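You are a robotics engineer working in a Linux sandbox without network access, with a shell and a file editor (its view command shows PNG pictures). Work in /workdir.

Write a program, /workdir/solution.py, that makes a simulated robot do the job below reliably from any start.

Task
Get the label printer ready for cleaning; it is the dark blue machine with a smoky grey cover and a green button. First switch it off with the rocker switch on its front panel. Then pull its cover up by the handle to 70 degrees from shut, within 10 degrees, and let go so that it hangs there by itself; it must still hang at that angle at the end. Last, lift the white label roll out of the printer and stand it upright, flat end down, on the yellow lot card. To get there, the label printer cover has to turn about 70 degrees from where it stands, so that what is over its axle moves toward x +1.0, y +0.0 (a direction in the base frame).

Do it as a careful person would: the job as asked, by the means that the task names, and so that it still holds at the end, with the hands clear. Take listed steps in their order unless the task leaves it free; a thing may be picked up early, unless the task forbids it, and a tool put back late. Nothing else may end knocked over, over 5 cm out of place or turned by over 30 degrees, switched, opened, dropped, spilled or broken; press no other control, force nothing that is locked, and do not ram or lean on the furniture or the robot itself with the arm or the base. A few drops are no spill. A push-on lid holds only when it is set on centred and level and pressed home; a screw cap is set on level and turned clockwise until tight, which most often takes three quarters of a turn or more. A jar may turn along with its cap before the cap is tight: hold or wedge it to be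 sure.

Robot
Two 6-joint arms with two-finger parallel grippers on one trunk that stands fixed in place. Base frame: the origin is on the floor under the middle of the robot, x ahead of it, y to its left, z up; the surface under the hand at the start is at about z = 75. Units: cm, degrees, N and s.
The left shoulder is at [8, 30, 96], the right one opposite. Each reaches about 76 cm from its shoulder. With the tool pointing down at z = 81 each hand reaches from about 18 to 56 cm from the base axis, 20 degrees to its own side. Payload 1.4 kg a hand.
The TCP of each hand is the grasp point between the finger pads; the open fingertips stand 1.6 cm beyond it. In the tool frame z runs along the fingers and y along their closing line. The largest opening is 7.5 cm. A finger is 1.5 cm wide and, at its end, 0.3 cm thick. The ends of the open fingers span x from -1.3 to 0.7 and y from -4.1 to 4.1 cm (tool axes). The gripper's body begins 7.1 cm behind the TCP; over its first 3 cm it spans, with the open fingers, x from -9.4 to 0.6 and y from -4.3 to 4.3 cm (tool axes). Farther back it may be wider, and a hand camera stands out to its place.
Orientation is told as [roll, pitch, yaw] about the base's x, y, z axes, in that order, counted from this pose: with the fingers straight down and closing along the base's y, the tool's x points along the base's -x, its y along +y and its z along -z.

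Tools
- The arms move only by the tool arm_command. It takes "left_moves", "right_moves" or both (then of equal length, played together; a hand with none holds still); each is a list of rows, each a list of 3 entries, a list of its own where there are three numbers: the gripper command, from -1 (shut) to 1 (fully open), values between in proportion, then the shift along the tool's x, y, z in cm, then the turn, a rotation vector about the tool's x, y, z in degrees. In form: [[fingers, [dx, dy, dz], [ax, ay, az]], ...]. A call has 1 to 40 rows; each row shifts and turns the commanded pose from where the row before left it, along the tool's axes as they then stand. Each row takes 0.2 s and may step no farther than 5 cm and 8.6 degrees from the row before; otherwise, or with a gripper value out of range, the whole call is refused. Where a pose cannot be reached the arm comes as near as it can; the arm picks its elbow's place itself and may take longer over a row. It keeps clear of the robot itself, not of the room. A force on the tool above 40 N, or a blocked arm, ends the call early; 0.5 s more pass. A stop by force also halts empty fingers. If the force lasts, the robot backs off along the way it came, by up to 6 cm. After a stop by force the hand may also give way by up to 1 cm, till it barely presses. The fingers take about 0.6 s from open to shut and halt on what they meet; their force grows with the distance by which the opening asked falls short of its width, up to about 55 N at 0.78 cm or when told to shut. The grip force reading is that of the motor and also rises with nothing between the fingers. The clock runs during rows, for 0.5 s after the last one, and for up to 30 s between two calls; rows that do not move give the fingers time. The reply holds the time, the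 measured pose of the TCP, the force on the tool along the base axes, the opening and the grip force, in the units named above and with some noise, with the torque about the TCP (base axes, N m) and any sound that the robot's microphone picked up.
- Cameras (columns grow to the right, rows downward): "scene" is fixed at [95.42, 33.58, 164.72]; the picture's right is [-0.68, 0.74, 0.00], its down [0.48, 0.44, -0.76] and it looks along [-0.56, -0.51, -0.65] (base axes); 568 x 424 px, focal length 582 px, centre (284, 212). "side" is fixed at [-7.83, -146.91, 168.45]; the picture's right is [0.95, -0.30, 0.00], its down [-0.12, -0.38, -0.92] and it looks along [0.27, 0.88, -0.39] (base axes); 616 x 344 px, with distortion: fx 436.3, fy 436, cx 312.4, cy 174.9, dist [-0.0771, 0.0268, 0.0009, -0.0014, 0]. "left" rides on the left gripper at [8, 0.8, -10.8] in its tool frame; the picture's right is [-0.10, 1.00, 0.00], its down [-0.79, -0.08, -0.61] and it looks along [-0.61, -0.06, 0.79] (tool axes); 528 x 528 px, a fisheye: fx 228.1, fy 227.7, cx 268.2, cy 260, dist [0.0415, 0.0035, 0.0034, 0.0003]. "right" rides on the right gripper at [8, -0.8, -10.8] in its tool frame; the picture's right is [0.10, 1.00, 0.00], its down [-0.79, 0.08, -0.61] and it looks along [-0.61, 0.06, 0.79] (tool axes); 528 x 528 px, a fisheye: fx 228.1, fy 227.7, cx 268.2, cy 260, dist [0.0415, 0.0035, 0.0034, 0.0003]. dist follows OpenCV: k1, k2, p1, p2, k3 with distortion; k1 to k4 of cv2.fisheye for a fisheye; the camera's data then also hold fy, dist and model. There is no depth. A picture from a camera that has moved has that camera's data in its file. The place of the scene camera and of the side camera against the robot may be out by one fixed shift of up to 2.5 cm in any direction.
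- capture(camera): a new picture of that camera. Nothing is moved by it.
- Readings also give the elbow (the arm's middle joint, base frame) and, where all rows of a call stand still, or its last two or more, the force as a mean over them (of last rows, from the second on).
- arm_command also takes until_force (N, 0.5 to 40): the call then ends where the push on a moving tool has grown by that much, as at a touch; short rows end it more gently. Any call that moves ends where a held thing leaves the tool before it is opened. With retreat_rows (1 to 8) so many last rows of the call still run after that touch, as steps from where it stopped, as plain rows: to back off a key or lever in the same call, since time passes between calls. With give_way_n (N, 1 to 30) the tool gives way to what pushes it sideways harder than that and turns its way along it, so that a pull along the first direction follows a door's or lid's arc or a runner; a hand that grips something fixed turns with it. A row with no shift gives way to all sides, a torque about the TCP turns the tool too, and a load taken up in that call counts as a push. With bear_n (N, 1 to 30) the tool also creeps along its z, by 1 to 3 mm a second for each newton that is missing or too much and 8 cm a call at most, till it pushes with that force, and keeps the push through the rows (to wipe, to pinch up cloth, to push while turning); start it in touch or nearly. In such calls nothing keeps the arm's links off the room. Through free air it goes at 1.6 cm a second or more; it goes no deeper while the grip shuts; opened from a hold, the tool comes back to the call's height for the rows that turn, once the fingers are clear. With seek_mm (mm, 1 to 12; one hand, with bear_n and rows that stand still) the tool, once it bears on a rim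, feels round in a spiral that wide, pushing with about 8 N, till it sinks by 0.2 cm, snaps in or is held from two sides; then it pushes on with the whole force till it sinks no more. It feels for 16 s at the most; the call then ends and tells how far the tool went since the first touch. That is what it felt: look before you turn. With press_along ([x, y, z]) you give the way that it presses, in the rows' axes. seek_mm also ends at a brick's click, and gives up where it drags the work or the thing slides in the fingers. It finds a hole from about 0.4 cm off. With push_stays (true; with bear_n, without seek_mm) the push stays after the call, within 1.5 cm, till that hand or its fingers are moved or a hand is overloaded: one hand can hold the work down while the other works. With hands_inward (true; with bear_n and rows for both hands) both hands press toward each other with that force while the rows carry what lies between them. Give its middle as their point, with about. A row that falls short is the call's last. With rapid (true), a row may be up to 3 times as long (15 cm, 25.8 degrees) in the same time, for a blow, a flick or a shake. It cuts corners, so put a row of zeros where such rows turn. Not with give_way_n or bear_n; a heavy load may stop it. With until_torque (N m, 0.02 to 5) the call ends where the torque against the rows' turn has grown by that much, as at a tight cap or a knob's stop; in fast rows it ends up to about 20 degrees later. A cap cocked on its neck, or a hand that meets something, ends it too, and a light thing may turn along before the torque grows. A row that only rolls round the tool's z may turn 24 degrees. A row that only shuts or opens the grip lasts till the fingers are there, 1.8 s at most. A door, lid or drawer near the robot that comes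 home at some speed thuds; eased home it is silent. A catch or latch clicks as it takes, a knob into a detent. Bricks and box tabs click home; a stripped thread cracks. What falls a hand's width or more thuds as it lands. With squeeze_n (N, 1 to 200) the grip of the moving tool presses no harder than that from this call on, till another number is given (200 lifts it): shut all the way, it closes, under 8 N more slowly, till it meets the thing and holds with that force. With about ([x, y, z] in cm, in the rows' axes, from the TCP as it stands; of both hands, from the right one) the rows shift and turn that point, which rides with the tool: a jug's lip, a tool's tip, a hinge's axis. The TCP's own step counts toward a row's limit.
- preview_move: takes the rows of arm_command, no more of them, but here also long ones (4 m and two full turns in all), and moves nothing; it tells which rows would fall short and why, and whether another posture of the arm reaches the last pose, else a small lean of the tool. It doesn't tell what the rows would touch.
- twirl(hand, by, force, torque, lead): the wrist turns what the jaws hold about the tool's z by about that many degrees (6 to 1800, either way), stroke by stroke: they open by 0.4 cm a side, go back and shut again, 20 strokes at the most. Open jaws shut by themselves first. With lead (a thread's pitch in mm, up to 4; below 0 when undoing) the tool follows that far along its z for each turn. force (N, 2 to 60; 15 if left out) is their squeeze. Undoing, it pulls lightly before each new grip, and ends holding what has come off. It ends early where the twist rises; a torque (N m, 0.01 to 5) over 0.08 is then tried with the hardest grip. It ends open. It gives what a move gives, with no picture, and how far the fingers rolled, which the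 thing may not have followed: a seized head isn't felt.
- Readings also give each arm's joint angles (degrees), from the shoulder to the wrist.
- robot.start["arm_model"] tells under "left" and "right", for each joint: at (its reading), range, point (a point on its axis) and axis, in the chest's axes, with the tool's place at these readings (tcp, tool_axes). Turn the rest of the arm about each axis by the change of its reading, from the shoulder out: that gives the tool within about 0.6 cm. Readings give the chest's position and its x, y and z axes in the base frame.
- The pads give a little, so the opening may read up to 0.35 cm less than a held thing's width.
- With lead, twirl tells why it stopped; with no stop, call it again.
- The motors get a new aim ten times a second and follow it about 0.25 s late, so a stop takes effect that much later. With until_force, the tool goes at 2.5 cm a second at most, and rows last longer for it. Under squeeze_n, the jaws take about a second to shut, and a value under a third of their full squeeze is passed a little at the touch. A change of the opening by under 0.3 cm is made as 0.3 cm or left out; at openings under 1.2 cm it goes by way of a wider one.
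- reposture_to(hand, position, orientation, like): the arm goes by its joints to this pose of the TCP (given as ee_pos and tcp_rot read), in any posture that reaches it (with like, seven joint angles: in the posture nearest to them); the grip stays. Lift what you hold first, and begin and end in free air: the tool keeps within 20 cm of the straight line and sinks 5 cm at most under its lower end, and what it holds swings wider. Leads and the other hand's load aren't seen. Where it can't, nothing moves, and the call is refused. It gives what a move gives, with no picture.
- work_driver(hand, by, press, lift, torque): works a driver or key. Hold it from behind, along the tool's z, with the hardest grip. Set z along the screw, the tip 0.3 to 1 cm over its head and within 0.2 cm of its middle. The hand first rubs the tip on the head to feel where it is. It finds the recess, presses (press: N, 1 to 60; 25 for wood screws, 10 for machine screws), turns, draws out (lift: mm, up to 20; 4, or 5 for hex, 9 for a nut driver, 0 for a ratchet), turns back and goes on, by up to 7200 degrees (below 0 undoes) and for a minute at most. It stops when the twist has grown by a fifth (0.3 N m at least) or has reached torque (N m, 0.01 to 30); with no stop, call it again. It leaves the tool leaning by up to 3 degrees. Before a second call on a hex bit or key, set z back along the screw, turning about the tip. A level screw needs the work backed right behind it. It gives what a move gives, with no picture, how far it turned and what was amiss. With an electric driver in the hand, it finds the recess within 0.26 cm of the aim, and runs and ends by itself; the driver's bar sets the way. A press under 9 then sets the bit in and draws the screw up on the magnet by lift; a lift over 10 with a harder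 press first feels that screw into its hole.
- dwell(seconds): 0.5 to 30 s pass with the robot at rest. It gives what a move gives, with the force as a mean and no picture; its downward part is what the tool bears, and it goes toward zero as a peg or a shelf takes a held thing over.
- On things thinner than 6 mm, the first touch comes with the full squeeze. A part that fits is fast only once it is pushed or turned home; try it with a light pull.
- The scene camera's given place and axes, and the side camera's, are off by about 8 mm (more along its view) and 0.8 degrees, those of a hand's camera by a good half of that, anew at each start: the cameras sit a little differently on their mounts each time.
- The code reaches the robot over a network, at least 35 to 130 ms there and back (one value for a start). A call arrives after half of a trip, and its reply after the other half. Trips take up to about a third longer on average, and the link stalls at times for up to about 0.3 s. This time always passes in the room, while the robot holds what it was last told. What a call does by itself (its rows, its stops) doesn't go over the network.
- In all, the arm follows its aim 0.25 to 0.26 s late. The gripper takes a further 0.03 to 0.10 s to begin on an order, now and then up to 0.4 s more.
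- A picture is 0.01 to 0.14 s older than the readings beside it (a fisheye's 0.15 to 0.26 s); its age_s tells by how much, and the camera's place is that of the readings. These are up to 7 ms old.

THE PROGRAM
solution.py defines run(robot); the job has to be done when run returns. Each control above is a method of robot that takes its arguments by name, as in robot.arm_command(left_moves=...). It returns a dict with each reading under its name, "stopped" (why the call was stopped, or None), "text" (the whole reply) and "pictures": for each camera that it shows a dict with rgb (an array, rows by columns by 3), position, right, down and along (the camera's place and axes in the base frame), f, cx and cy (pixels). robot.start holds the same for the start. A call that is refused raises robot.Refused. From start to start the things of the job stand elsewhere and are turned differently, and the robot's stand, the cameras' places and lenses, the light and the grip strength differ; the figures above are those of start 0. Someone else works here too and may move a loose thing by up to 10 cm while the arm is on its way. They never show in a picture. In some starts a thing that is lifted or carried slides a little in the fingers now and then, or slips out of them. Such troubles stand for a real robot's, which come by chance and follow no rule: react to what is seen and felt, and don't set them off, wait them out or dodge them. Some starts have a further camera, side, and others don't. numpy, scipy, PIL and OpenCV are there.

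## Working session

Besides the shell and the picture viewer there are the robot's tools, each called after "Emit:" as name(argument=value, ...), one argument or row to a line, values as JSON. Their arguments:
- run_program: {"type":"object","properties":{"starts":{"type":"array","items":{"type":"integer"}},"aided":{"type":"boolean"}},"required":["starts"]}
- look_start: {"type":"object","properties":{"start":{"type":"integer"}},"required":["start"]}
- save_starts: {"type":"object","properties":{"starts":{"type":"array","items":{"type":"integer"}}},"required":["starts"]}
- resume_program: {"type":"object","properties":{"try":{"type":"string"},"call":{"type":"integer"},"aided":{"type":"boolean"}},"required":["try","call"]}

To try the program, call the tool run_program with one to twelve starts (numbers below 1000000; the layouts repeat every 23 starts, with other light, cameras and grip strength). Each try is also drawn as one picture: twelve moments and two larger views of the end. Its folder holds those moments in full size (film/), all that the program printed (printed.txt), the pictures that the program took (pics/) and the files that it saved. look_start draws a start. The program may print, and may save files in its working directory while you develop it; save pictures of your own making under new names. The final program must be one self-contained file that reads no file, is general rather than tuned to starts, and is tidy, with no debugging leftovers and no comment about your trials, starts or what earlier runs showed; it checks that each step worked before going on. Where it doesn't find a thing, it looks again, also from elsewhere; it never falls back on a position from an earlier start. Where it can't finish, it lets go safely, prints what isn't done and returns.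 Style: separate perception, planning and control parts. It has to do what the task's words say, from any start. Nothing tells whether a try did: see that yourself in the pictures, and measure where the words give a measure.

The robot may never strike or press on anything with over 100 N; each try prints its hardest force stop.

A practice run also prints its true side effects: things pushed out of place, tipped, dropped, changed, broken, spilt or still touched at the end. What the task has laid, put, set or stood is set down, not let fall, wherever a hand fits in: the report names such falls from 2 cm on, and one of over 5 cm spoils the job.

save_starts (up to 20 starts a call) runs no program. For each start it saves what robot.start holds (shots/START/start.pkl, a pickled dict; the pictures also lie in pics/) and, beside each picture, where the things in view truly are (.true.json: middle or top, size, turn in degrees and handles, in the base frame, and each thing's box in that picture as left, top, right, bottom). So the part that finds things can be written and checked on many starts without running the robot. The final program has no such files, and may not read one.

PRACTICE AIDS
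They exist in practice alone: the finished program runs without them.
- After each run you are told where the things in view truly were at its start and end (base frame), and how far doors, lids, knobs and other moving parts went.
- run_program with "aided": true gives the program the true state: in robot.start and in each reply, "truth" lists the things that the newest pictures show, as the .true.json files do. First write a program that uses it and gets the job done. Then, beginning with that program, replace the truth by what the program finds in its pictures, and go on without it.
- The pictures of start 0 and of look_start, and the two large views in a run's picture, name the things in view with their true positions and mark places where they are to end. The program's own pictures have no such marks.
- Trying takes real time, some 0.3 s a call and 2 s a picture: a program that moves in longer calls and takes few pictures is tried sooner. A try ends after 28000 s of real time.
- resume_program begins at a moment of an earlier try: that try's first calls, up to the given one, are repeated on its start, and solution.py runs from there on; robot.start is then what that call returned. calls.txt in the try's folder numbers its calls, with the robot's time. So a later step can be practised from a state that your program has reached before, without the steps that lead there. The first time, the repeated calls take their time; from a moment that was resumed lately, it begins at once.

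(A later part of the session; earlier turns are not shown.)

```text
truly, parts that move: label printer power switch turns from 0 (shut) to 50 (open) degrees: 50 at the start, -0 to 50 on the way, -0 at the end; label printer cover turns from 0 (shut) to 100 (open) degrees: -0 at the start, -0 to 69.4 on the way, 69.2 at the end; date coder heat switch turns from 0 (shut) to 50 (open) degrees: -0 at the start, -0 to -0 on the way, -0 at the end; check weigher power switch turns from 0 (shut) to 50 (open) degrees: 50 at the start, 50 to 50 on the way, 50 at the end; label printer print button slides from 0 (shut) to 5 (open) mm: -0 at the start, -0 to -0 on the way, -0 at the end; check weigher tare button slides from 0 (shut) to 5 (open) mm: -0 at the start, -0 to -0 on the way, -0 at the end; check weigher pan slides from -3 (shut) to 11 (open) mm: -0 at the start, -0 to -0 on the way, -0 at the end; pouch sealer time dial turns from 0 (shut) to 120 (open) degrees: 0 at the start, 0 to 0 on the way, 0 at the end
The printer is off, its cover hangs at 69 degrees and the roll stands on the lot card.

start 1028: the program ran to its end; ended at 237 s after 181 calls; force stops 0; side effects: none; picture: runs/023_start1028/film.png
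truly, at the start (base frame, cm): label printer power switch middle [48.2, -1.2, 82.8], turned to 50.0 degrees (shut 0.0, open 50.0); label printer cover middle [67.9, -10.0, 92.8], turned to -0.0 degrees (shut 0.0, open 100.0); lot card middle [29.0, -7.0, 75.0], turned -85.0 degrees; date coder heat switch middle [47.3, 34.0, 81.8], turned to -0.0 degrees (shut 0.0, open 50.0); pre-inked stamp middle [35.0, -21.0, 78.9], turned -90.0 degrees; label printer print button middle [49.0, -17.8, 82.9], slid to -0.0 (shut 0.0, open 0.5); packing list middle [32.0, 20.0, 75.0], its own corners [[23.9, 10.0, 75.0], [38.6, 9.0, 75.0], [40.1, 30.0, 75.0], [25.4, 31.0, 75.0]], 100% lying open; sample pouch middle [32.0, 52.0, 75.2]; check weigher tare button middle [50.0, -58.0, 82.9], slid to -0.0 (shut 0.0, open 0.5); check weigher pan middle [65.5, -48.0, 86.8], slid to -0.0 (shut -0.3, open 1.1); pouch sealer time dial middle [47.9, 62.0, 82.2], turned to 0.0 degrees (shut 0.0, open 120.0); date coder arm middle [70.0, 24.0, 105.8], turned to -0.0 degrees (shut 0.0, open 34.0); pouch sealer power switch middle [48.2, 69.5, 82.8], turned to 50.0 degrees (shut 0.0, open 50.0); sample pouch middle [32.0, 68.0, 75.2]; code scanner power switch middle [49.2, -72.0, 82.8], turned to 50.0 degrees (shut 0.0, open 50.0)
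truly, at the end (base frame, cm): label printer power switch middle [47.3, -1.2, 81.8], turned to -0.0 degrees (shut 0.0, open 50.0); label printer cover middle [75.8, -10.0, 101.8], turned to 70.5 degrees (shut 0.0, open 100.0); started label roll middle [29.3, -6.7, 77.8], turned -114.0 degrees; lot card middle [29.2, -6.7, 75.0], turned -85.0 degrees; date coder heat switch middle [47.3, 34.0, 81.8], turned to -0.0 degrees (shut 0.0, open 50.0); packing list middle [32.0, 20.0, 75.0], its own corners [[23.9, 10.0, 75.0], [38.6, 9.0, 75.0], [40.1, 30.0, 75.0], [25.4, 31.0, 75.0]], 100% lying open; label printer print button middle [49.0, -17.8, 82.9], slid to -0.0 (shut 0.0, open 0.5); sample pouch middle [32.0, 52.0, 75.2]; pre-inked stamp middle [35.0, -21.0, 78.9], turned -90.0 degrees; pouch sealer time dial middle [47.9, 62.0, 82.2], turned to 0.0 degrees (shut 0.0, open 120.0); date coder arm middle [70.0, 24.0, 105.8], turned to -0.0 degrees (shut 0.0, open 34.0); check weigher power switch middle [49.2, -37.2, 82.8], turned to 50.0 degrees (shut 0.0, open 50.0); pouch sealer power switch middle [48.2, 69.5, 82.8], turned to 50.0 degrees (shut 0.0, open 50.0); sample pouch middle [32.0, 68.0, 75.2]
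truly, parts that move: label printer power switch turns from 0 (shut) to 50 (open) degrees: 50 at the start, -0 to 50 on the way, -0 at the end; label printer cover turns from 0 (shut) to 100 (open) degrees: -0 at the start, -0 to 71.1 on the way, 70.5 at the end; date coder heat switch turns from 0 (shut) to 50 (open) degrees: -0 at the start, -0 to -0 on the way, -0 at the end; label printer print button slides from 0 (shut) to 5 (open) mm: -0 at the start, -0 to -0 on the way, -0 at the end; check weigher tare button slides from 0 (shut) to 5 (open) mm: -0 at the start, -0 to -0 on the way, -0 at the end; check weigher pan slides from -3 (shut) to 11 (open) mm: -0 at the start, -0 to -0 on the way, -0 at the end; pouch sealer time dial turns from 0 (shut) to 120 (open) degrees: 0 at the start, 0 to 0 on the way, 0 at the end; date coder arm turns from 0 (shut) to 34 (open) degrees: -0 at the start, -0 to -0 on the way, -0 at the end
The printer is off, its cover hangs at 71 degrees and the roll stands on the lot card.

start 1029: the program ran to its end; ended at 152 s after 117 calls; force stops 1, the hardest at 40 N; side effects: none; picture: runs/023_start1029/film.png
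truly, at the start (base frame, cm): label printer power switch middle [48.2, -1.2, 82.8], turned to 50.0 degrees (shut 0.0, open 50.0); label printer cover middle [67.9, -10.0, 92.8], turned to -0.0 degrees (shut 0.0, open 100.0); lot card middle [29.0, -7.0, 75.0], turned -85.0 degrees; date coder heat switch middle [47.3, 34.0, 81.8], turned to -0.0 degrees (shut 0.0, open 50.0); check weigher power switch middle [49.2, -37.2, 82.8], turned to 50.0 degrees (shut 0.0, open 50.0); pre-inked stamp middle [35.0, -21.0, 78.9], turned -90.0 degrees; label printer print button middle [49.0, -17.8, 82.9], slid to -0.0 (shut 0.0, open 0.5); packing list middle [32.0, 20.0, 75.0], its own corners [[23.9, 10.0, 75.0], [38.6, 9.0, 75.0], [40.1, 30.0, 75.0], [25.4, 31.0, 75.0]], 100% lying open; sample pouch middle [32.0, 52.0, 75.2]; check weigher tare button middle [50.0, -58.0, 82.9], slid to -0.0 (shut 0.0, open 0.5); check weigher pan middle [65.5, -48.0, 86.8], slid to -0.0 (shut -0.3, open 1.1); pouch sealer time dial middle [47.9, 62.0, 82.2], turned to 0.0 degrees (shut 0.0, open 120.0); date coder arm middle [70.0, 24.0, 105.8], turned to -0.0 degrees (shut 0.0, open 34.0); pouch sealer power switch middle [48.2, 69.5, 82.8], turned to 50.0 degrees (shut 0.0, open 50.0); sample pouch middle [32.0, 68.0, 75.2]; code scanner power switch middle [49.2, -72.0, 82.8], turned to 50.0 degrees (shut 0.0, open 50.0)
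truly, at the end (base frame, cm): label printer power switch middle [47.3, -1.2, 81.8], turned to -0.0 degrees (shut 0.0, open 50.0); label printer cover middle [75.5, -10.0, 101.7], turned to 69.2 degrees (shut 0.0, open 100.0); started label roll middle [29.3, -6.6, 77.8], turned -56.0 degrees; lot card middle [29.0, -7.0, 75.0], turned -85.0 degrees; date coder heat switch middle [47.3, 34.0, 81.8], turned to -0.0 degrees (shut 0.0, open 50.0); packing list middle [32.0, 20.0, 75.0], its own corners [[23.9, 10.0, 75.0], [38.6, 9.0, 75.0], [40.1, 30.0, 75.0], [25.4, 31.0, 75.0]], 100% lying open; label printer print button middle [49.0, -17.8, 82.9], slid to -0.0 (shut 0.0, open 0.5); sample pouch middle [32.0, 52.0, 75.2]; pre-inked stamp middle [35.0, -21.0, 78.9], turned -90.0 degrees; pouch sealer time dial middle [47.9, 62.0, 82.2], turned to 0.0 degrees (shut 0.0, open 120.0); date coder arm middle [70.0, 24.0, 105.8], turned to -0.0 degrees (shut 0.0, open 34.0); check weigher power switch middle [49.2, -37.2, 82.8], turned to 50.0 degrees (shut 0.0, open 50.0); pouch sealer power switch middle [48.2, 69.5, 82.8], turned to 50.0 degrees (shut 0.0, open 50.0); sample pouch middle [32.0, 68.0, 75.2]
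truly, parts that move: label printer power switch turns from 0 (shut) to 50 (open) degrees: 50 at the start, -0 to 50 on the way, -0 at the end; label printer cover turns from 0 (shut) to 100 (open) degrees: -0 at the start, -0 to 69.8 on the way, 69.2 at the end; date coder heat switch turns from 0 (shut) to 50 (open) degrees: -0 at the start, -0 to -0 on the way, -0 at the end; check weigher power switch turns from 0 (shut) to 50 (open) degrees: 50 at the start, 50 to 50 on the way, 50 at the end; label printer print button slides from 0 (shut) to 5 (open) mm: -0 at the start, -0 to -0 on the way, -0 at the end; check weigher tare button slides from 0 (shut) to 5 (open) mm: -0 at the start, -0 to -0 on the way, -0 at the end; check weigher pan slides from -3 (shut) to 11 (open) mm: -0 at the start, -0 to -0 on the way, -0 at the end; pouch sealer time dial turns from 0 (shut) to 120 (open) degrees: 0 at the start, 0 to 0 on the way, 0 at the end
The printer is off, its cover hangs at 70 degrees and the roll stands on the lot card.

start 1030: the program ran to its end; ended at 140 s after 123 calls; force stops 0; side effects: none; picture: runs/023_start1030/film.png
truly, at the start (base frame, cm): label printer power switch middle [43.2, -11.2, 82.8], turned to 50.0 degrees (shut 0.0, open 50.0); label printer cover middle [62.9, -20.0, 92.8], turned to -0.0 degrees (shut 0.0, open 100.0); lot card middle [24.0, -17.0, 75.0], turned -85.0 degrees; label printer print button middle [44.0, -27.8, 82.9], slid to -0.0 (shut 0.0, open 0.5); date coder heat switch middle [42.3, 24.0, 81.8], turned to -0.0 degrees (shut 0.0, open 50.0); pre-inked stamp middle [30.0, -31.0, 78.9], turned -90.0 degrees; check weigher power switch middle [44.2, -47.2, 82.8], turned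 to 50.0 degrees (shut 0.0, open 50.0); sample pouch middle [27.0, 42.0, 75.2]; pouch sealer time dial middle [42.9, 52.0, 82.2], turned to 0.0 degrees (shut 0.0, open 120.0); packing list middle [27.0, 10.0, 75.0], its own corners [[18.9, 0.0, 75.0], [33.6, -1.0, 75.0], [35.1, 20.0, 75.0], [20.4, 21.0, 75.0]], 100% lying open; pouch sealer power switch middle [43.2, 59.5, 82.8], turned to 50.0 degrees (shut 0.0, open 50.0); sample pouch middle [27.0, 58.0, 75.2]; date coder arm middle [65.0, 14.0, 105.8], turned to -0.0 degrees (shut 0.0, open 34.0); pouch sealer arm middle [62.4, 55.0, 96.4], turned to -0.0 degrees (shut 0.0, open 32.0); check weigher pan middle [60.5, -58.0, 86.8], slid to -0.0 (shut -0.3, open 1.1); check weigher tare button middle [45.0, -68.0, 82.9], slid to -0.0 (shut 0.0, open 0.5)
truly, at the end (base frame, cm): label printer power switch middle [42.3, -11.2, 81.8], turned to -0.0 degrees (shut 0.0, open 50.0); label printer cover middle [70.5, -20.0, 101.7], turned to 69.1 degrees (shut 0.0, open 100.0); started label roll middle [24.5, -17.0, 77.8], turned 83.0 degrees; lot card middle [24.8, -16.5, 75.0], turned -85.0 degrees; date coder heat switch middle [42.3, 24.0, 81.8], turned to -0.0 degrees (shut 0.0, open 50.0); sample pouch middle [27.0, 42.0, 75.2]; pouch sealer time dial middle [42.9, 52.0, 82.2], turned to 0.0 degrees (shut 0.0, open 120.0); label printer print button middle [44.0, -27.8, 82.9], slid to -0.0 (shut 0.0, open 0.5); packing list middle [27.0, 10.0, 75.0], its own corners [[18.9, 0.0, 75.0], [33.6, -1.0, 75.0], [35.1, 20.0, 75.0], [20.4, 21.0, 75.0]], 100% lying open; pouch sealer power switch middle [43.2, 59.5, 82.8], turned to 50.0 degrees (shut 0.0, open 50.0); pre-inked stamp middle [30.0, -31.0, 78.9], turned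 -90.0 degrees; sample pouch middle [27.0, 58.0, 75.2]; date coder arm middle [65.0, 14.0, 105.8], turned to -0.0 degrees (shut 0.0, open 34.0); pouch sealer arm middle [62.4, 55.0, 96.4], turned to -0.0 degrees (shut 0.0, open 32.0); check weigher power switch middle [44.2, -47.2, 82.8], turned to 50.0 degrees (shut 0.0, open 50.0)
truly, parts that move: label printer power switch turns from 0 (shut) to 50 (open) degrees: 50 at the start, -0 to 50 on the way, -0 at the end; label printer cover turns from 0 (shut) to 100 (open) degrees: -0 at the start, -0 to 69.2 on the way, 69.1 at the end; label printer print button slides from 0 (shut) to 5 (open) mm: -0 at the start, -0 to -0 on the way, -0 at the end; date coder heat switch turns from 0 (shut) to 50 (open) degrees: -0 at the start, -0 to -0 on the way, -0 at the end; check weigher power switch turns from 0 (shut) to 50 (open) degrees: 50 at the start, 50 to 50 on the way, 50 at the end; pouch sealer time dial turns from 0 (shut) to 120 (open) degrees: 0 at the start, 0 to 0 on the way, 0 at the end; pouch sealer power switch turns from 0 (shut) to 50 (open) degrees: 50 at the start, 50 to 50 on the way, 50 at the end; date coder arm turns from 0 (shut) to 34 (open) degrees: -0 at the start, -0 to -0 on the way, -0 at the end
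The printer is off, its cover hangs at 69 degrees and the roll stands on the lot card.

start 1031: the program ran to its end; ended at 189 s after 145 calls; force stops 0; side effects: none; picture: runs/023_start1031/film.png
truly, at the start (base frame, cm): label printer power switch middle [48.2, -1.2, 82.8], turned to 50.0 degrees (shut 0.0, open 50.0); label printer cover middle [67.9, -10.0, 92.8], turned to -0.0 degrees (shut 0.0, open 100.0); lot card middle [29.0, -7.0, 75.0], turned -85.0 degrees; date coder heat switch middle [47.3, 34.0, 81.8], turned to -0.0 degrees (shut 0.0, open 50.0); check weigher power switch middle [49.2, -37.2, 82.8], turned to 50.0 degrees (shut 0.0, open 50.0); pre-inked stamp middle [35.0, -21.0, 78.9], turned -90.0 degrees; label printer print button middle [49.0, -17.8, 82.9], slid to -0.0 (shut 0.0, open 0.5); packing list middle [32.0, 20.0, 75.0], its own corners [[23.9, 10.0, 75.0], [38.6, 9.0, 75.0], [40.1, 30.0, 75.0], [25.4, 31.0, 75.0]], 100% lying open; sample pouch middle [32.0, 52.0, 75.2]; check weigher tare button middle [50.0, -58.0, 82.9], slid to -0.0 (shut 0.0, open 0.5); check weigher pan middle [65.5, -48.0, 86.8], slid to -0.0 (shut -0.3, open 1.1); pouch sealer time dial middle [47.9, 62.0, 82.2], turned to 0.0 degrees (shut 0.0, open 120.0); date coder arm middle [70.0, 24.0, 105.8], turned to -0.0 degrees (shut 0.0, open 34.0); pouch sealer power switch middle [48.2, 69.5, 82.8], turned to 50.0 degrees (shut 0.0, open 50.0); sample pouch middle [32.0, 68.0, 75.2]; code scanner power switch middle [49.2, -72.0, 82.8], turned to 50.0 degrees (shut 0.0, open 50.0)
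truly, at the end (base frame, cm): label printer power switch middle [47.3, -1.2, 81.8], turned to -0.0 degrees (shut 0.0, open 50.0); label printer cover middle [75.8, -10.0, 101.8], turned to 70.5 degrees (shut 0.0, open 100.0); started label roll middle [29.1, -6.9, 77.8], turned 83.0 degrees; lot card middle [29.2, -6.8, 75.0], turned -85.0 degrees; date coder heat switch middle [47.3, 34.0, 81.8], turned to -0.0 degrees (shut 0.0, open 50.0); packing list middle [32.0, 20.0, 75.0], its own corners [[23.9, 10.0, 75.0], [38.6, 9.0, 75.0], [40.1, 30.0, 75.0], [25.4, 31.0, 75.0]], 100% lying open; label printer print button middle [49.0, -17.8, 82.9], slid to -0.0 (shut 0.0, open 0.5); sample pouch middle [32.0, 52.0, 75.2]; pre-inked stamp middle [35.0, -21.0, 78.9], turned -90.0 degrees; pouch sealer time dial middle [47.9, 62.0, 82.2], turned to 0.0 degrees (shut 0.0, open 120.0); date coder arm middle [70.0, 24.0, 105.8], turned to -0.0 degrees (shut 0.0, open 34.0); check weigher power switch middle [49.2, -37.2, 82.8], turned to 50.0 degrees (shut 0.0, open 50.0); pouch sealer power switch middle [48.2, 69.5, 82.8], turned to 50.0 degrees (shut 0.0, open 50.0); sample pouch middle [32.0, 68.0, 75.2]
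truly, parts that move: label printer power switch turns from 0 (shut) to 50 (open) degrees: 50 at the start, -0 to 50 on the way, -0 at the end; label printer cover turns from 0 (shut) to 100 (open) degrees: -0 at the start, -0 to 70.6 on the way, 70.5 at the end; date coder heat switch turns from 0 (shut) to 50 (open) degrees: -0 at the start, -0 to -0 on the way, -0 at the end; check weigher power switch turns from 0 (shut) to 50 (open) degrees: 50 at the start, 50 to 50 on the way, 50 at the end; label printer print button slides from 0 (shut) to 5 (open) mm: -0 at the start, -0 to -0 on the way, -0 at the end; check weigher tare button slides from 0 (shut) to 5 (open) mm: -0 at the start, -0 to -0 on the way, -0 at the end; check weigher pan slides from -3 (shut) to 11 (open) mm: -0 at the start, -0 to -0 on the way, -0 at the end; pouch sealer time dial turns from 0 (shut) to 120 (open) degrees: 0 at the start, 0 to 0 on the way, 0 at the end
The printer is off, its cover hangs at 72 degrees and the roll stands on the lot card.

start 1032: the program ran to its end; ended at 142 s after 109 calls; force stops 1, the hardest at 40 N; side effects: none; picture: runs/023_start1032/film.png
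truly, at the start (base frame, cm): label printer power switch middle [48.2, -1.2, 82.8], turned to 50.0 degrees (shut 0.0, open 50.0); label printer cover middle [67.9, -10.0, 92.8], turned to -0.0 degrees (shut 0.0, open 100.0); lot card middle [29.0, -7.0, 75.0], turned -85.0 degrees; date coder heat switch middle [47.3, 34.0, 81.8], turned to -0.0 degrees (shut 0.0, open 50.0); check weigher power switch middle [49.2, -37.2, 82.8], turned to 50.0 degrees (shut 0.0, open 50.0); pre-inked stamp middle [35.0, -21.0, 78.9], turned -90.0 degrees; label printer print button middle [49.0, -17.8, 82.9], slid to -0.0 (shut 0.0, open 0.5); packing list middle [32.0, 20.0, 75.0], its own corners [[23.9, 10.0, 75.0], [38.6, 9.0, 75.0], [40.1, 30.0, 75.0], [25.4, 31.0, 75.0]], 100% lying open; sample pouch middle [32.0, 52.0, 75.2]; check weigher tare button middle [50.0, -58.0, 82.9], slid to -0.0 (shut 0.0, open 0.5); check weigher pan middle [65.5, -48.0, 86.8], slid to -0.0 (shut -0.3, open 1.1); pouch sealer time dial middle [47.9, 62.0, 82.2], turned to 0.0 degrees (shut 0.0, open 120.0); date coder arm middle [70.0, 24.0, 105.8], turned to -0.0 degrees (shut 0.0, open 34.0); pouch sealer power switch middle [48.2, 69.5, 82.8], turned to 50.0 degrees (shut 0.0, open 50.0); sample pouch middle [32.0, 68.0, 75.2]; code scanner power switch middle [49.2, -72.0, 82.8], turned to 50.0 degrees (shut 0.0, open 50.0)
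truly, at the end (base frame, cm): label printer power switch middle [47.3, -1.2, 81.8], turned to -0.0 degrees (shut 0.0, open 50.0); label printer cover middle [75.6, -10.0, 101.8], turned to 69.7 degrees (shut 0.0, open 100.0); started label roll middle [29.2, -6.5, 77.8], turned -33.0 degrees; lot card middle [29.7, -6.4, 75.0], turned -85.0 degrees; date coder heat switch middle [47.3, 34.0, 81.8], turned to -0.0 degrees (shut 0.0, open 50.0); packing list middle [32.0, 20.0, 75.0], its own corners [[23.9, 10.0, 75.0], [38.6, 9.0, 75.0], [40.1, 30.0, 75.0], [25.4, 31.0, 75.0]], 100% lying open; label printer print button middle [49.0, -17.8, 82.9], slid to -0.0 (shut 0.0, open 0.5); sample pouch middle [32.0, 52.0, 75.2]; pre-inked stamp middle [35.0, -21.0, 78.9], turned -90.0 degrees; pouch sealer time dial middle [47.9, 62.0, 82.2], turned to 0.0 degrees (shut 0.0, open 120.0); date coder arm middle [70.0, 24.0, 105.8], turned to -0.0 degrees (shut 0.0, open 34.0); check weigher power switch middle [49.2, -37.2, 82.8], turned to 50.0 degrees (shut 0.0, open 50.0); pouch sealer power switch middle [48.2, 69.5, 82.8], turned to 50.0 degrees (shut 0.0, open 50.0); sample pouch middle [32.0, 68.0, 75.2]
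truly, parts that move: label printer power switch turns from 0 (shut) to 50 (open) degrees: 50 at the start, -0 to 50 on the way, -0 at the end; label printer cover turns from 0 (shut) to 100 (open) degrees: -0 at the start, -0 to 70.4 on the way, 69.7 at the end; date coder heat switch turns from 0 (shut) to 50 (open) degrees: -0 at the start, -0 to -0 on the way, -0 at the end; check weigher power switch turns from 0 (shut) to 50 (open) degrees: 50 at the start, 50 to 50 on the way, 50 at the end; label printer print button slides from 0 (shut) to 5 (open) mm: -0 at the start, -0 to -0 on the way, -0 at the end; check weigher tare button slides from 0 (shut) to 5 (open) mm: -0 at the start, -0 to -0 on the way, -0 at the end; check weigher pan slides from -3 (shut) to 11 (open) mm: -0 at the start, -0 to -0 on the way, -0 at the end; pouch sealer time dial turns from 0 (shut) to 120 (open) degrees: 0 at the start, 0 to 0 on the way, 0 at the end
The printer is off, its cover hangs at 71 degrees and the roll stands on the lot card.

start 1033: the program ran to its end; ended at 158 s after 121 calls; force stops 0; side effects: none; picture: runs/023_start1033/film.png
truly, at the start (base frame, cm): label printer power switch middle [48.2, -1.2, 82.8], turned to 50.0 degrees (shut 0.0, open 50.0); label printer cover middle [67.9, -10.0, 92.8], turned to -0.0 degrees (shut 0.0, open 100.0); lot card middle [29.0, -7.0, 75.0], turned -85.0 degrees; date coder heat switch middle [47.3, 34.0, 81.8], turned to -0.0 degrees (shut 0.0, open 50.0); check weigher power switch middle [49.2, -37.2, 82.8], turned to 50.0 degrees (shut 0.0, open 50.0); pre-inked stamp middle [35.0, -21.0, 78.9], turned -90.0 degrees; label printer print button middle [49.0, -17.8, 82.9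], slid to -0.0 (shut 0.0, open 0.5); packing list middle [32.0, 20.0, 75.0], its own corners [[23.9, 10.0, 75.0], [38.6, 9.0, 75.0], [40.1, 30.0, 75.0], [25.4, 31.0, 75.0]], 100% lying open; sample pouch middle [32.0, 52.0, 75.2]; check weigher tare button middle [50.0, -58.0, 82.9], slid to -0.0 (shut 0.0, open 0.5); check weigher pan middle [65.5, -48.0, 86.8], slid to -0.0 (shut -0.3, open 1.1); pouch sealer time dial middle [47.9, 62.0, 82.2], turned to 0.0 degrees (shut 0.0, open 120.0); date coder arm middle [70.0, 24.0, 105.8], turned to -0.0 degrees (shut 0.0, open 34.0); pouch sealer power switch middle [48.2, 69.5, 82.8], turned to 50.0 degrees (shut 0.0, open 50.0); sample pouch middle [32.0, 68.0, 75.2]; code scanner power switch middle [49.2, -72.0, 82.8], turned to 50.0 degrees (shut 0.0, open 50.0)
truly, at the end (base frame, cm): label printer power switch middle [47.3, -1.2, 81.8], turned to -0.0 degrees (shut 0.0, open 50.0); label printer cover middle [75.4, -10.0, 101.7], turned to 68.4 degrees (shut 0.0, open 100.0); started label roll middle [29.1, -7.1, 77.8], turned -161.0 degrees; lot card middle [29.2, -6.8, 75.0], turned -85.0 degrees; date coder heat switch middle [47.3, 34.0, 81.8], turned to -0.0 degrees (shut 0.0, open 50.0); packing list middle [32.0, 20.0, 75.0], its own corners [[23.9, 10.0, 75.0], [38.6, 9.0, 75.0], [40.1, 30.0, 75.0], [25.4, 31.0, 75.0]], 100% lying open; label printer print button middle [49.0, -17.8, 82.9], slid to -0.0 (shut 0.0, open 0.5); sample pouch middle [32.0, 52.0, 75.2]; pre-inked stamp middle [35.0, -21.0, 78.9], turned -90.0 degrees; pouch sealer time dial middle [47.9, 62.0, 82.2], turned to 0.0 degrees (shut 0.0, open 120.0); date coder arm middle [70.0, 24.0, 105.8], turned to -0.0 degrees (shut 0.0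, open 34.0); check weigher power switch middle [49.2, -37.2, 82.8], turned to 50.0 degrees (shut 0.0, open 50.0); pouch sealer power switch middle [48.2, 69.5, 82.8], turned to 50.0 degrees (shut 0.0, open 50.0); sample pouch middle [32.0, 68.0, 75.2]
truly, parts that move: label printer power switch turns from 0 (shut) to 50 (open) degrees: 50 at the start, -0 to 50 on the way, -0 at the end; label printer cover turns from 0 (shut) to 100 (open) degrees: -0 at the start, -0 to 68.4 on the way, 68.4 at the end; date coder heat switch turns from 0 (shut) to 50 (open) degrees: -0 at the start, -0 to -0 on the way, -0 at the end; check weigher power switch turns from 0 (shut) to 50 (open) degrees: 50 at the start, 50 to 50 on the way, 50 at the end; label printer print button slides from 0 (shut) to 5 (open) mm: -0 at the start, -0 to -0 on the way, -0 at the end; check weigher tare button slides from 0 (shut) to 5 (open) mm: -0 at the start, -0 to -0 on the way, -0 at the end; check weigher pan slides from -3 (shut) to 11 (open) mm: -0 at the start, -0 to -0 on the way, -0 at the end; pouch sealer time dial turns from 0 (shut) to 120 (open) degrees: 0 at the start, 0 to 0 on the way, 0 at the end
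The printer is off, its cover hangs at 70 degrees and the roll stands on the lot card.
```

View /workdir/runs/023_start1024/film.png

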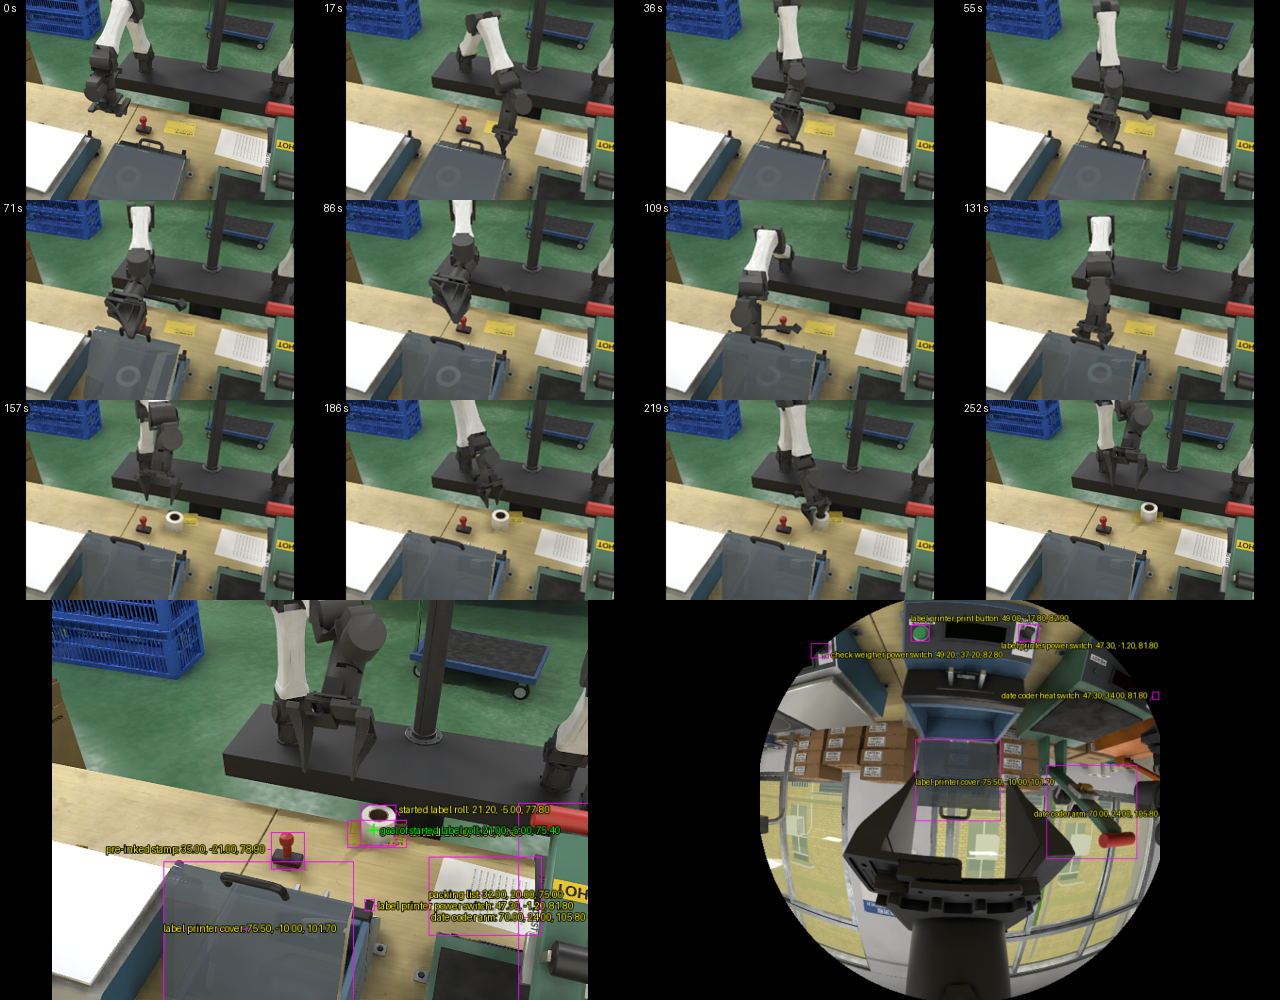

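View /workdir/runs/023_start1025/film.png

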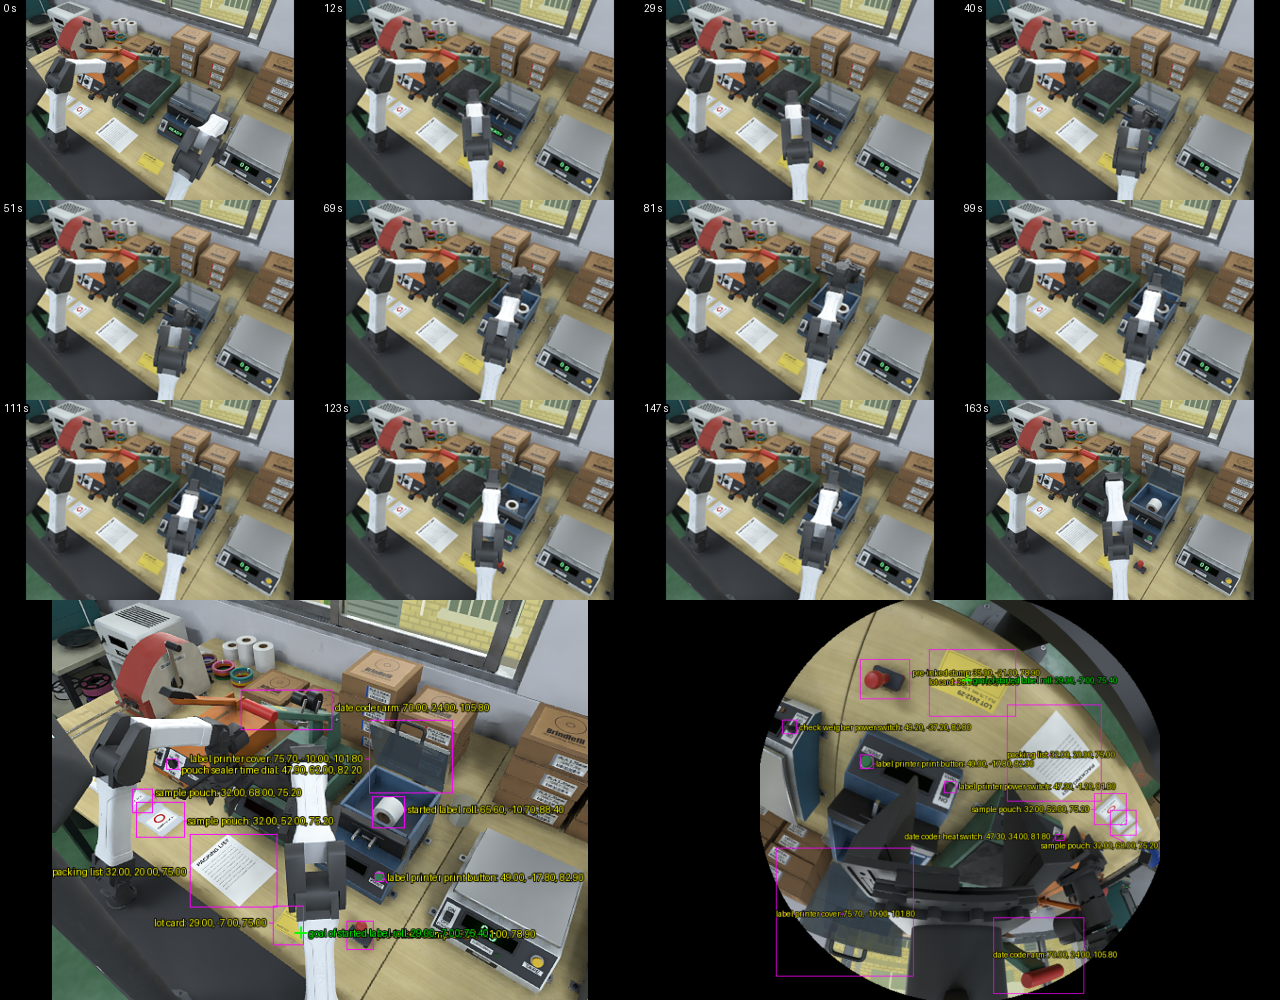

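```bash
cd /workdir; for s in 1024 1025; do echo == $s; cat runs/023_start$s/calls.txt | awk '{printf "%s:%s:%s ", $1,$2,substr($4,1,3)} END{print ""}'; ls runs/023_start$s/pics; done; cat dbg.py; cat mk.sh; cat key.sh; cat lg.sh; cat gr.py; ls
```

```text
== 1024
1:1.6:arm 2:3.6:arm 3:3.8:cap 4:5.8:arm 5:8.0:arm 6:8.1:cap 7:10.6:arm 8:10.8:cap 9:12.3:arm 10:12.4:cap 11:13.7:arm 12:14.9:arm 13:16.1:arm 14:17.4:arm 15:18.6:arm 16:19.8:arm 17:21.0:arm 18:22.2:arm 19:23.5:arm 20:25.9:arm 21:26.9:arm 22:27.9:arm 23:28.1:cap 24:30.2:arm 25:33.6:arm 26:33.7:cap 27:35.0:arm 28:35.1:cap 29:36.5:arm 30:37.7:arm 31:38.9:arm 32:40.2:arm 33:42.6:arm 34:43.8:arm 35:45.0:arm 36:46.2:arm 37:47.5:arm 38:48.7:arm 39:49.9:arm 40:51.1:arm 41:52.4:arm 42:53.6:arm 43:54.8:arm 44:56.0:arm 45:57.8:arm 46:60.1:arm 47:61.3:arm 48:62.4:arm 49:63.4:arm 50:64.4:arm 51:65.4:arm 52:66.4:arm 53:67.5:arm 54:68.5:arm 55:69.5:arm 56:70.5:arm 57:71.6:arm 58:72.6:arm 59:73.6:arm 60:74.6:arm 61:75.7:arm 62:76.7:arm 63:77.9:arm 64:79.7:arm 65:81.0:arm 66:82.2:arm 67:83.4:arm 68:84.7:arm 69:86.3:arm 70:88.3:arm 71:91.9:arm 72:92.0:cap 73:94.9:arm 74:95.0:cap 75:97.3:arm 76:97.5:cap 77:102.0:arm 78:102.1:cap 79:103.8:arm 80:105.2:arm 81:106.7:arm 82:108.1:arm 83:109.3:arm 84:110.5:arm 85:111.8:arm 86:112.8:arm 87:114.0:arm 88:115.3:arm 89:116.7:arm 90:117.7:arm 91:119.0:arm 92:120.0:arm 93:121.2:arm 94:122.4:arm 95:125.5:arm 96:128.7:arm 97:128.8:cap 98:131.4:arm 99:131.5:cap 100:133.2:arm 101:134.6:arm 102:136.0:arm 103:137.0:arm 104:138.3:arm 105:139.5:arm 106:140.7:arm 107:141.9:arm 108:143.0:arm 109:145.2:arm 110:148.5:arm 111:150.8:arm 112:152.4:arm 113:153.9:arm 114:155.3:arm 115:155.4:cap 116:157.1:arm 117:157.2:cap 118:159.6:arm 119:159.7:cap 120:162.6:arm 121:162.7:cap 122:163.2:pre 123:165.8:arm 124:165.9:cap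 125:167.5:arm 126:168.7:arm 127:169.7:arm 128:170.5:arm 129:172.5:arm 130:175.3:arm 131:175.4:cap 132:177.2:arm 133:177.3:cap 134:179.8:arm 135:179.9:cap 136:182.8:arm 137:182.9:cap 138:183.4:pre 139:183.6:pre 140:186.4:arm 141:186.5:cap 142:188.3:arm 143:189.7:arm 144:190.5:arm 145:191.3:arm 146:193.4:arm 147:196.4:arm 148:196.5:cap 149:198.2:arm 150:198.4:cap 151:200.9:arm 152:201.0:cap 153:203.9:arm 154:204.0:cap 155:204.6:pre 156:204.7:pre 157:204.8:pre 158:207.6:arm 159:207.7:cap 160:209.7:arm 161:211.1:arm 162:212.3:arm 163:213.5:arm 164:214.6:arm 165:215.8:arm 166:217.0:arm 167:218.2:arm 168:219.4:arm 169:221.7:arm 170:224.5:arm 171:224.6:pre 172:224.7:pre 173:224.8:pre 174:225.0:pre 175:225.1:pre 176:225.2:pre 177:225.3:pre 178:225.4:pre 179:225.6:pre 180:227.7:arm 181:227.8:cap 182:228.3:pre 183:228.4:pre 184:228.6:pre 185:228.7:pre 186:228.8:pre 187:228.9:pre 188:229.0:pre 189:229.2:pre 190:229.3:pre 191:231.3:arm 192:232.5:arm 193:233.7:arm 194:235.0:arm 195:236.0:arm 196:237.0:arm 197:238.0:arm 198:239.1:arm 199:240.1:arm 200:241.9:arm 201:244.1:arm 202:246.0:arm 203:248.8:arm 204:248.9:cap 205:251.8:arm 206:251.9:cap 
000_left.json
000_left.png
000_right.json
000_right.png
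000_scene.json
000_scene.png
000_side.json
000_side.png
003_right.json
003_right.png
007_right.json
007_right.png
009_right.json
009_right.png
012_right.json
012_right.png
027_right.json
027_right.png
031_right.json
031_right.png
033_right.json
033_right.png
088_right.json
088_right.png
090_right.json
090_right.png
093_right.json
093_right.png
095_right.json
095_right.png
118_right.json
118_right.png
121_right.json
121_right.png
139_right.json
139_right.png
142_right.json
142_right.png
144_right.json
144_right.png
146_right.json
146_right.png
150_right.json
150_right.png
158_right.json
158_right.png
160_right.json
160_right.png
162_right.json
162_right.png
164_right.json
164_right.png
169_right.json
169_right.png
177_right.json
177_right.png
179_right.json
179_right.png
181_right.json
181_right.png
183_right.json
183_right.png
189_right.json
189_right.png
212_right.json
212_right.png
237_right.json
237_right.png
239_right.json
239_right.png
== 1025
1:1.6:arm 2:3.6:arm 3:3.7:cap 4:5.7:arm 5:8.1:arm 6:8.1:cap 7:10.6:arm 8:10.7:cap 9:12.1:arm 10:12.2:cap 11:13.3:arm 12:14.3:arm 13:15.2:arm 14:16.2:arm 15:17.4:arm 16:18.6:arm 17:19.8:arm 18:21.0:arm 19:22.2:arm 20:23.4:arm 21:24.6:arm 22:26.9:arm 23:27.9:arm 24:28.9:arm 25:29.0:cap 26:31.1:arm 27:34.5:arm 28:34.6:cap 29:35.9:arm 30:36.0:cap 31:37.2:arm 32:38.4:arm 33:39.6:arm 34:40.8:arm 35:43.4:arm 36:44.4:arm 37:45.6:arm 38:46.7:arm 39:47.9:arm 40:49.1:arm 41:50.3:arm 42:51.5:arm 43:52.7:arm 44:53.8:arm 45:55.0:arm 46:56.2:arm 47:57.9:arm 48:59.7:arm 49:61.4:arm 50:62.4:arm 51:63.4:arm 52:64.3:arm 53:65.3:arm 54:66.3:arm 55:67.3:arm 56:68.3:arm 57:69.3:arm 58:70.2:arm 59:71.2:arm 60:72.2:arm 61:73.2:arm 62:74.2:arm 63:75.2:arm 64:77.0:arm 65:78.2:arm 66:79.3:arm 67:80.5:arm 68:81.7:arm 69:83.3:arm 70:85.3:arm 71:88.9:arm 72:89.0:cap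 73:91.8:arm 74:91.9:cap 75:94.2:arm 76:94.2:cap 77:99.1:arm 78:99.2:cap 79:100.8:arm 80:102.2:arm 81:103.3:arm 82:104.7:arm 83:105.9:arm 84:107.1:arm 85:108.2:arm 86:109.4:arm 87:110.6:arm 88:111.8:arm 89:113.0:arm 90:114.2:arm 91:115.4:arm 92:116.5:arm 93:117.7:arm 94:118.9:arm 95:120.1:arm 96:123.3:arm 97:127.1:arm 98:127.2:cap 99:129.5:arm 100:129.5:cap 101:131.0:arm 102:132.4:arm 103:133.8:arm 104:135.0:arm 105:136.2:arm 106:137.4:arm 107:138.4:arm 108:141.2:arm 109:144.4:arm 110:146.9:arm 111:148.5:arm 112:149.8:arm 113:151.0:arm 114:151.1:cap 115:152.7:arm 116:152.8:cap 117:155.3:arm 118:155.3:cap 119:158.2:arm 120:158.2:cap 121:159.9:arm 122:160.9:arm 123:162.5:arm 124:163.3:arm 
000_left.json
000_left.png
000_right.json
000_right.png
000_scene.json
000_scene.png
000_side.json
000_side.png
003_right.json
003_right.png
007_right.json
007_right.png
009_right.json
009_right.png
012_right.json
012_right.png
030_right.json
030_right.png
034_right.json
034_right.png
036_right.json
036_right.png
087_right.json
087_right.png
089_right.json
089_right.png
092_right.json
092_right.png
094_right.json
094_right.png
119_right.json
119_right.png
121_right.json
121_right.png
138_right.json
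138_right.png
140_right.json
140_right.png
143_right.json
143_right.png
145_right.json
145_right.png


import pickle, time
np.set_printoptions(precision=2,suppress=True,linewidth=250)
LOG=open('log.txt','w'); SHOTS=[]
def log(*a): print(*a,file=LOG,flush=True)
def _fmt(x):
    if isinstance(x,Pose): return 'P%s/%s'%(x.p,turn_vector(x.R).round())
    if isinstance(x,(tuple,list)): return '('+' '.join(_fmt(i) for i in x)+')'
    if isinstance(x,(View,Picture,Calibration)) or callable(x): return '.'
    return '%.2f'%x if isinstance(x,float) else str(x)
_send0=Arm._send
def _send1(s,*a,**k):
    ok=_send0(s,*a,**k); L=s.reply; P=s.pose
    log('t',L['clock'],'at',P.p,'dip %.0f h %.0f'%(np.degrees(-np.arcsin(np.clip(P.R[2,2],-1,1))),bearing(P.R[:,2])),'lag',(s.reading.p-s.told.p).round(1),'F',np.round(L['right_wrist_force']).astype(int),'w',L['right_gripper_width'],L['stopped'] or '',[l for l in L['text'].split('\n') if not l.startswith(('left_','right_','chest','clock','right joints','stops so far'))] or '')
    return ok
Arm._send=_send1
def _look(s):
    r=s.robot.capture(camera='right'); pic=Picture(r['pictures']['right']); c=s.pose@s.mount; truth=r.get('truth') or []
    e=dict(data=r['pictures']['right'],camera=(c.p,c.R),mount=(s.mount.p,s.mount.R),w=s.opening,truth=truth,values=s.calibration.values,sightings=[((v[0].p,v[0].R),v[1],(v[2].p,v[2].R)) for v in s.calibration.sightings],reply={k:v for k,v in s.reply.items() if k!='pictures'})
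    pickle.dump(e,open('shot%03d.pkl'%len(SHOTS),'wb')); SHOTS.append(0)
    for t in truth:
        if t['name']=='label printer cover': s.P0=np.array(t['pivot'])-HINGE
    P=getattr(s,'P0',NONE)
    log('  shot',len(SHOTS)-1,*['%s %s'%(t['name'][-6:],t['now']) if 'now' in t else '%s %s %s'%(t['name'][-4:],np.array(t['centre'])-P+(2.75*Z if 'roll' in t['name'] else 0),t.get('tilt')) for t in truth if t['name'] in('label printer cover','label printer power switch','started label roll','lot card')])
    return View.past_gripper(pic,s.mount,s.opening).seen_from(c)
Arm.look=_look
def _wrap(f,name,show=True):
    def g(*a,**k):
        if not show: log('==',name,*[_fmt(x) for x in a[1:]])
        r=f(*a,**k)
        if show: log('    ',name,'->',_fmt(r))
        return r
    return g
for _n in ('find_printer','display_is_lit','measure_cover','find_roll','find_card','plan_pinch','measure_mount'): globals()[_n]=_wrap(globals()[_n],_n)
for _n in ('switch_off','push_switch','raise_cover','take_handle','swing_cover','leave_handle','move_roll','search_roll','drag','pinch','hover','set_down','release_roll','fetch_from_table','let_go'): setattr(Job,_n,_wrap(getattr(Job,_n),_n,False))
_loc=locate_camera
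def locate_camera(v,shut):
    c=_loc(v,shut); log('     locate',c and '%s %s'%(c.p-v.camera.p,turn_vector(c.R@v.camera.R.T).round(1))); return c
cd /workdir; cat fin/1_geom.py fin/2_perc.py fin/3_plan.py fin/4_ctl.py "$@" > solution.py; python3 -m py_compile solution.py
# key lines of runs
for r in "$@"; do echo "#### $r: $(tail -2 runs/$r/printed.txt | cut -c1-150)"; awk '/== move_roll/{roll=1} /^== /{print; next} /shot/{ if(roll) print last "\n" $0; next} /find_roll|plan_pinch|find_card|measure_cover|locate None/{print} /^t /{last=$0; if(/click|thud|out of reach|force|left|block/) print} /== move_roll/{roll=1}' runs/$r/log.txt | sed 's/switch [-0-9.]* //; s/lag \[[^]]*\]//' | cut -c1-${W:-130}; done
# usage: lg.sh rundir [from-pattern]  -> condensed log
d=/workdir/runs/$1; cat $d/printed.txt | tail -8; sed -n "/${2:-.}/,/${3:-zzzz}/p" $d/log.txt | cut -c1-${W:-170}
import sys,re,glob,numpy as np
np.set_printoptions(precision=2,suppress=True)
def parse(l):
    m=re.match(r't ([\d.]+) at \[(.*?)\] dip (\S+) h (\S+) lag \[(.*?)\] F \[(.*?)\] w (\S+)',l)
    return m and dict(t=float(m[1]),p=np.array(m[2].split(),float),dip=int(m[3]),h=int(m[4]),w=float(m[7]),left='left the tool' in l)
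for pat in sys.argv[1:]:
  for d in sorted(glob.glob(f'runs/{pat}*')):
    L=open(d+'/log.txt').read().split('\n')
    for i,l in enumerate(L):
        if not l.startswith('== pinch'): continue
        prev=None; roll=None; seen=None; o=None; ws=[]; tilt=''
        for k in L[i+1:]:
            if k.startswith(('== search','== release','== let')): break
            m=re.search(r'roll \[(.*?)\] (\S+)',k)
            if 'shot' in k and m:
                if roll is None: roll=np.array(m[1].split(),float)
                else: tilt='tilt %s dz %.2f'%(m[2],float(m[1].split()[2])-prev['p'][2])
            m=re.search(r'find_roll -> \[(.*?)\]',k)
            if m: seen=np.array(m[1].split(),float)
            e=parse(k)
            if not e: continue
            if o is None and e['w']<3.5 and prev:
                h=np.radians(e['h']); R=np.array([[np.cos(h),np.sin(h),0],[-np.sin(h),np.cos(h),0],[0,0,1]])
                o='%-12s dip %d rel %s gripshift %s'%(d[5:],e['dip'],R@(prev['p']-seen),R@(e['p']-prev['p']))
            if o and len(ws)<4: ws.append('%.2f%s'%(e['w'],'!' if e['left'] else ''))
            prev=e
        if o: print(o,*ws,tilt)
D2.pkl
__pycache__
ba.py
ba2.py
c1.py
c2.py
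c3.py
c4.py
c5.py
c6.py
c7.py
c8.py
c9.py
cam.py
dbg.py
dev.py
dv.py
e1.py
e2.py
e3.py
e4.py
e5.py
e6.py
e7.py
e8.py
e9.py
f1.py
fin
fit1.pkl
fit2.pkl
fit3.pkl
gr.py
k1.py
k2.py
keep
key.sh
lg.sh
lib0.py
lib1.py
mk.sh
mont.py
p1.py
p2.py
pics
r1.py
r10.py
r2.py
r3.py
r4.py
r5.py
r6.py
r7.py
r8.py
r9.py
runs
shots
solution.py
src
start0
summ.py
t1.py
t2.py
t3.py
v
x_ctl.py
x_dbg.py
```

```bash
cd /workdir && bash mk.sh dbg.py && cat mont.py && python3 - <<'E'
import cv2,numpy as np
def m(d,ns,o):
    ims=[cv2.imread(f'runs/{d}/pics/{n}_right.png') for n in ns]
    cv2.imwrite(o,np.hstack(ims))
m('023_start1024',['121','139','142'],'v/a.png')
m('023_start1025',['121','138','140'],'v/b.png')
E
```

```text
import sys, cv2, numpy as np
def mont(files, cols, out, scale=1.0, labels=None):
    ims=[cv2.imread(f) if isinstance(f,str) else f for f in files]
    h=max(i.shape[0] for i in ims); w=max(i.shape[1] for i in ims)
    rows=(len(ims)+cols-1)//cols
    M=np.zeros((rows*h,cols*w,3),np.uint8)
    for k,i in enumerate(ims):
        i=i.copy()
        if labels: cv2.putText(i,str(labels[k]),(5,22),0,0.7,(0,255,255),2)
        M[k//cols*h:k//cols*h+i.shape[0],k%cols*w:k%cols*w+i.shape[1]]=i
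    if scale!=1: M=cv2.resize(M,None,fx=scale,fy=scale,interpolation=cv2.INTER_AREA if scale<1 else cv2.INTER_CUBIC)
    cv2.imwrite(out,M)
if __name__=='__main__':
    mont(sys.argv[4:],int(sys.argv[2]),sys.argv[1],float(sys.argv[3]),[f.split('/')[-1][:-4] for f in sys.argv[4:]])
```

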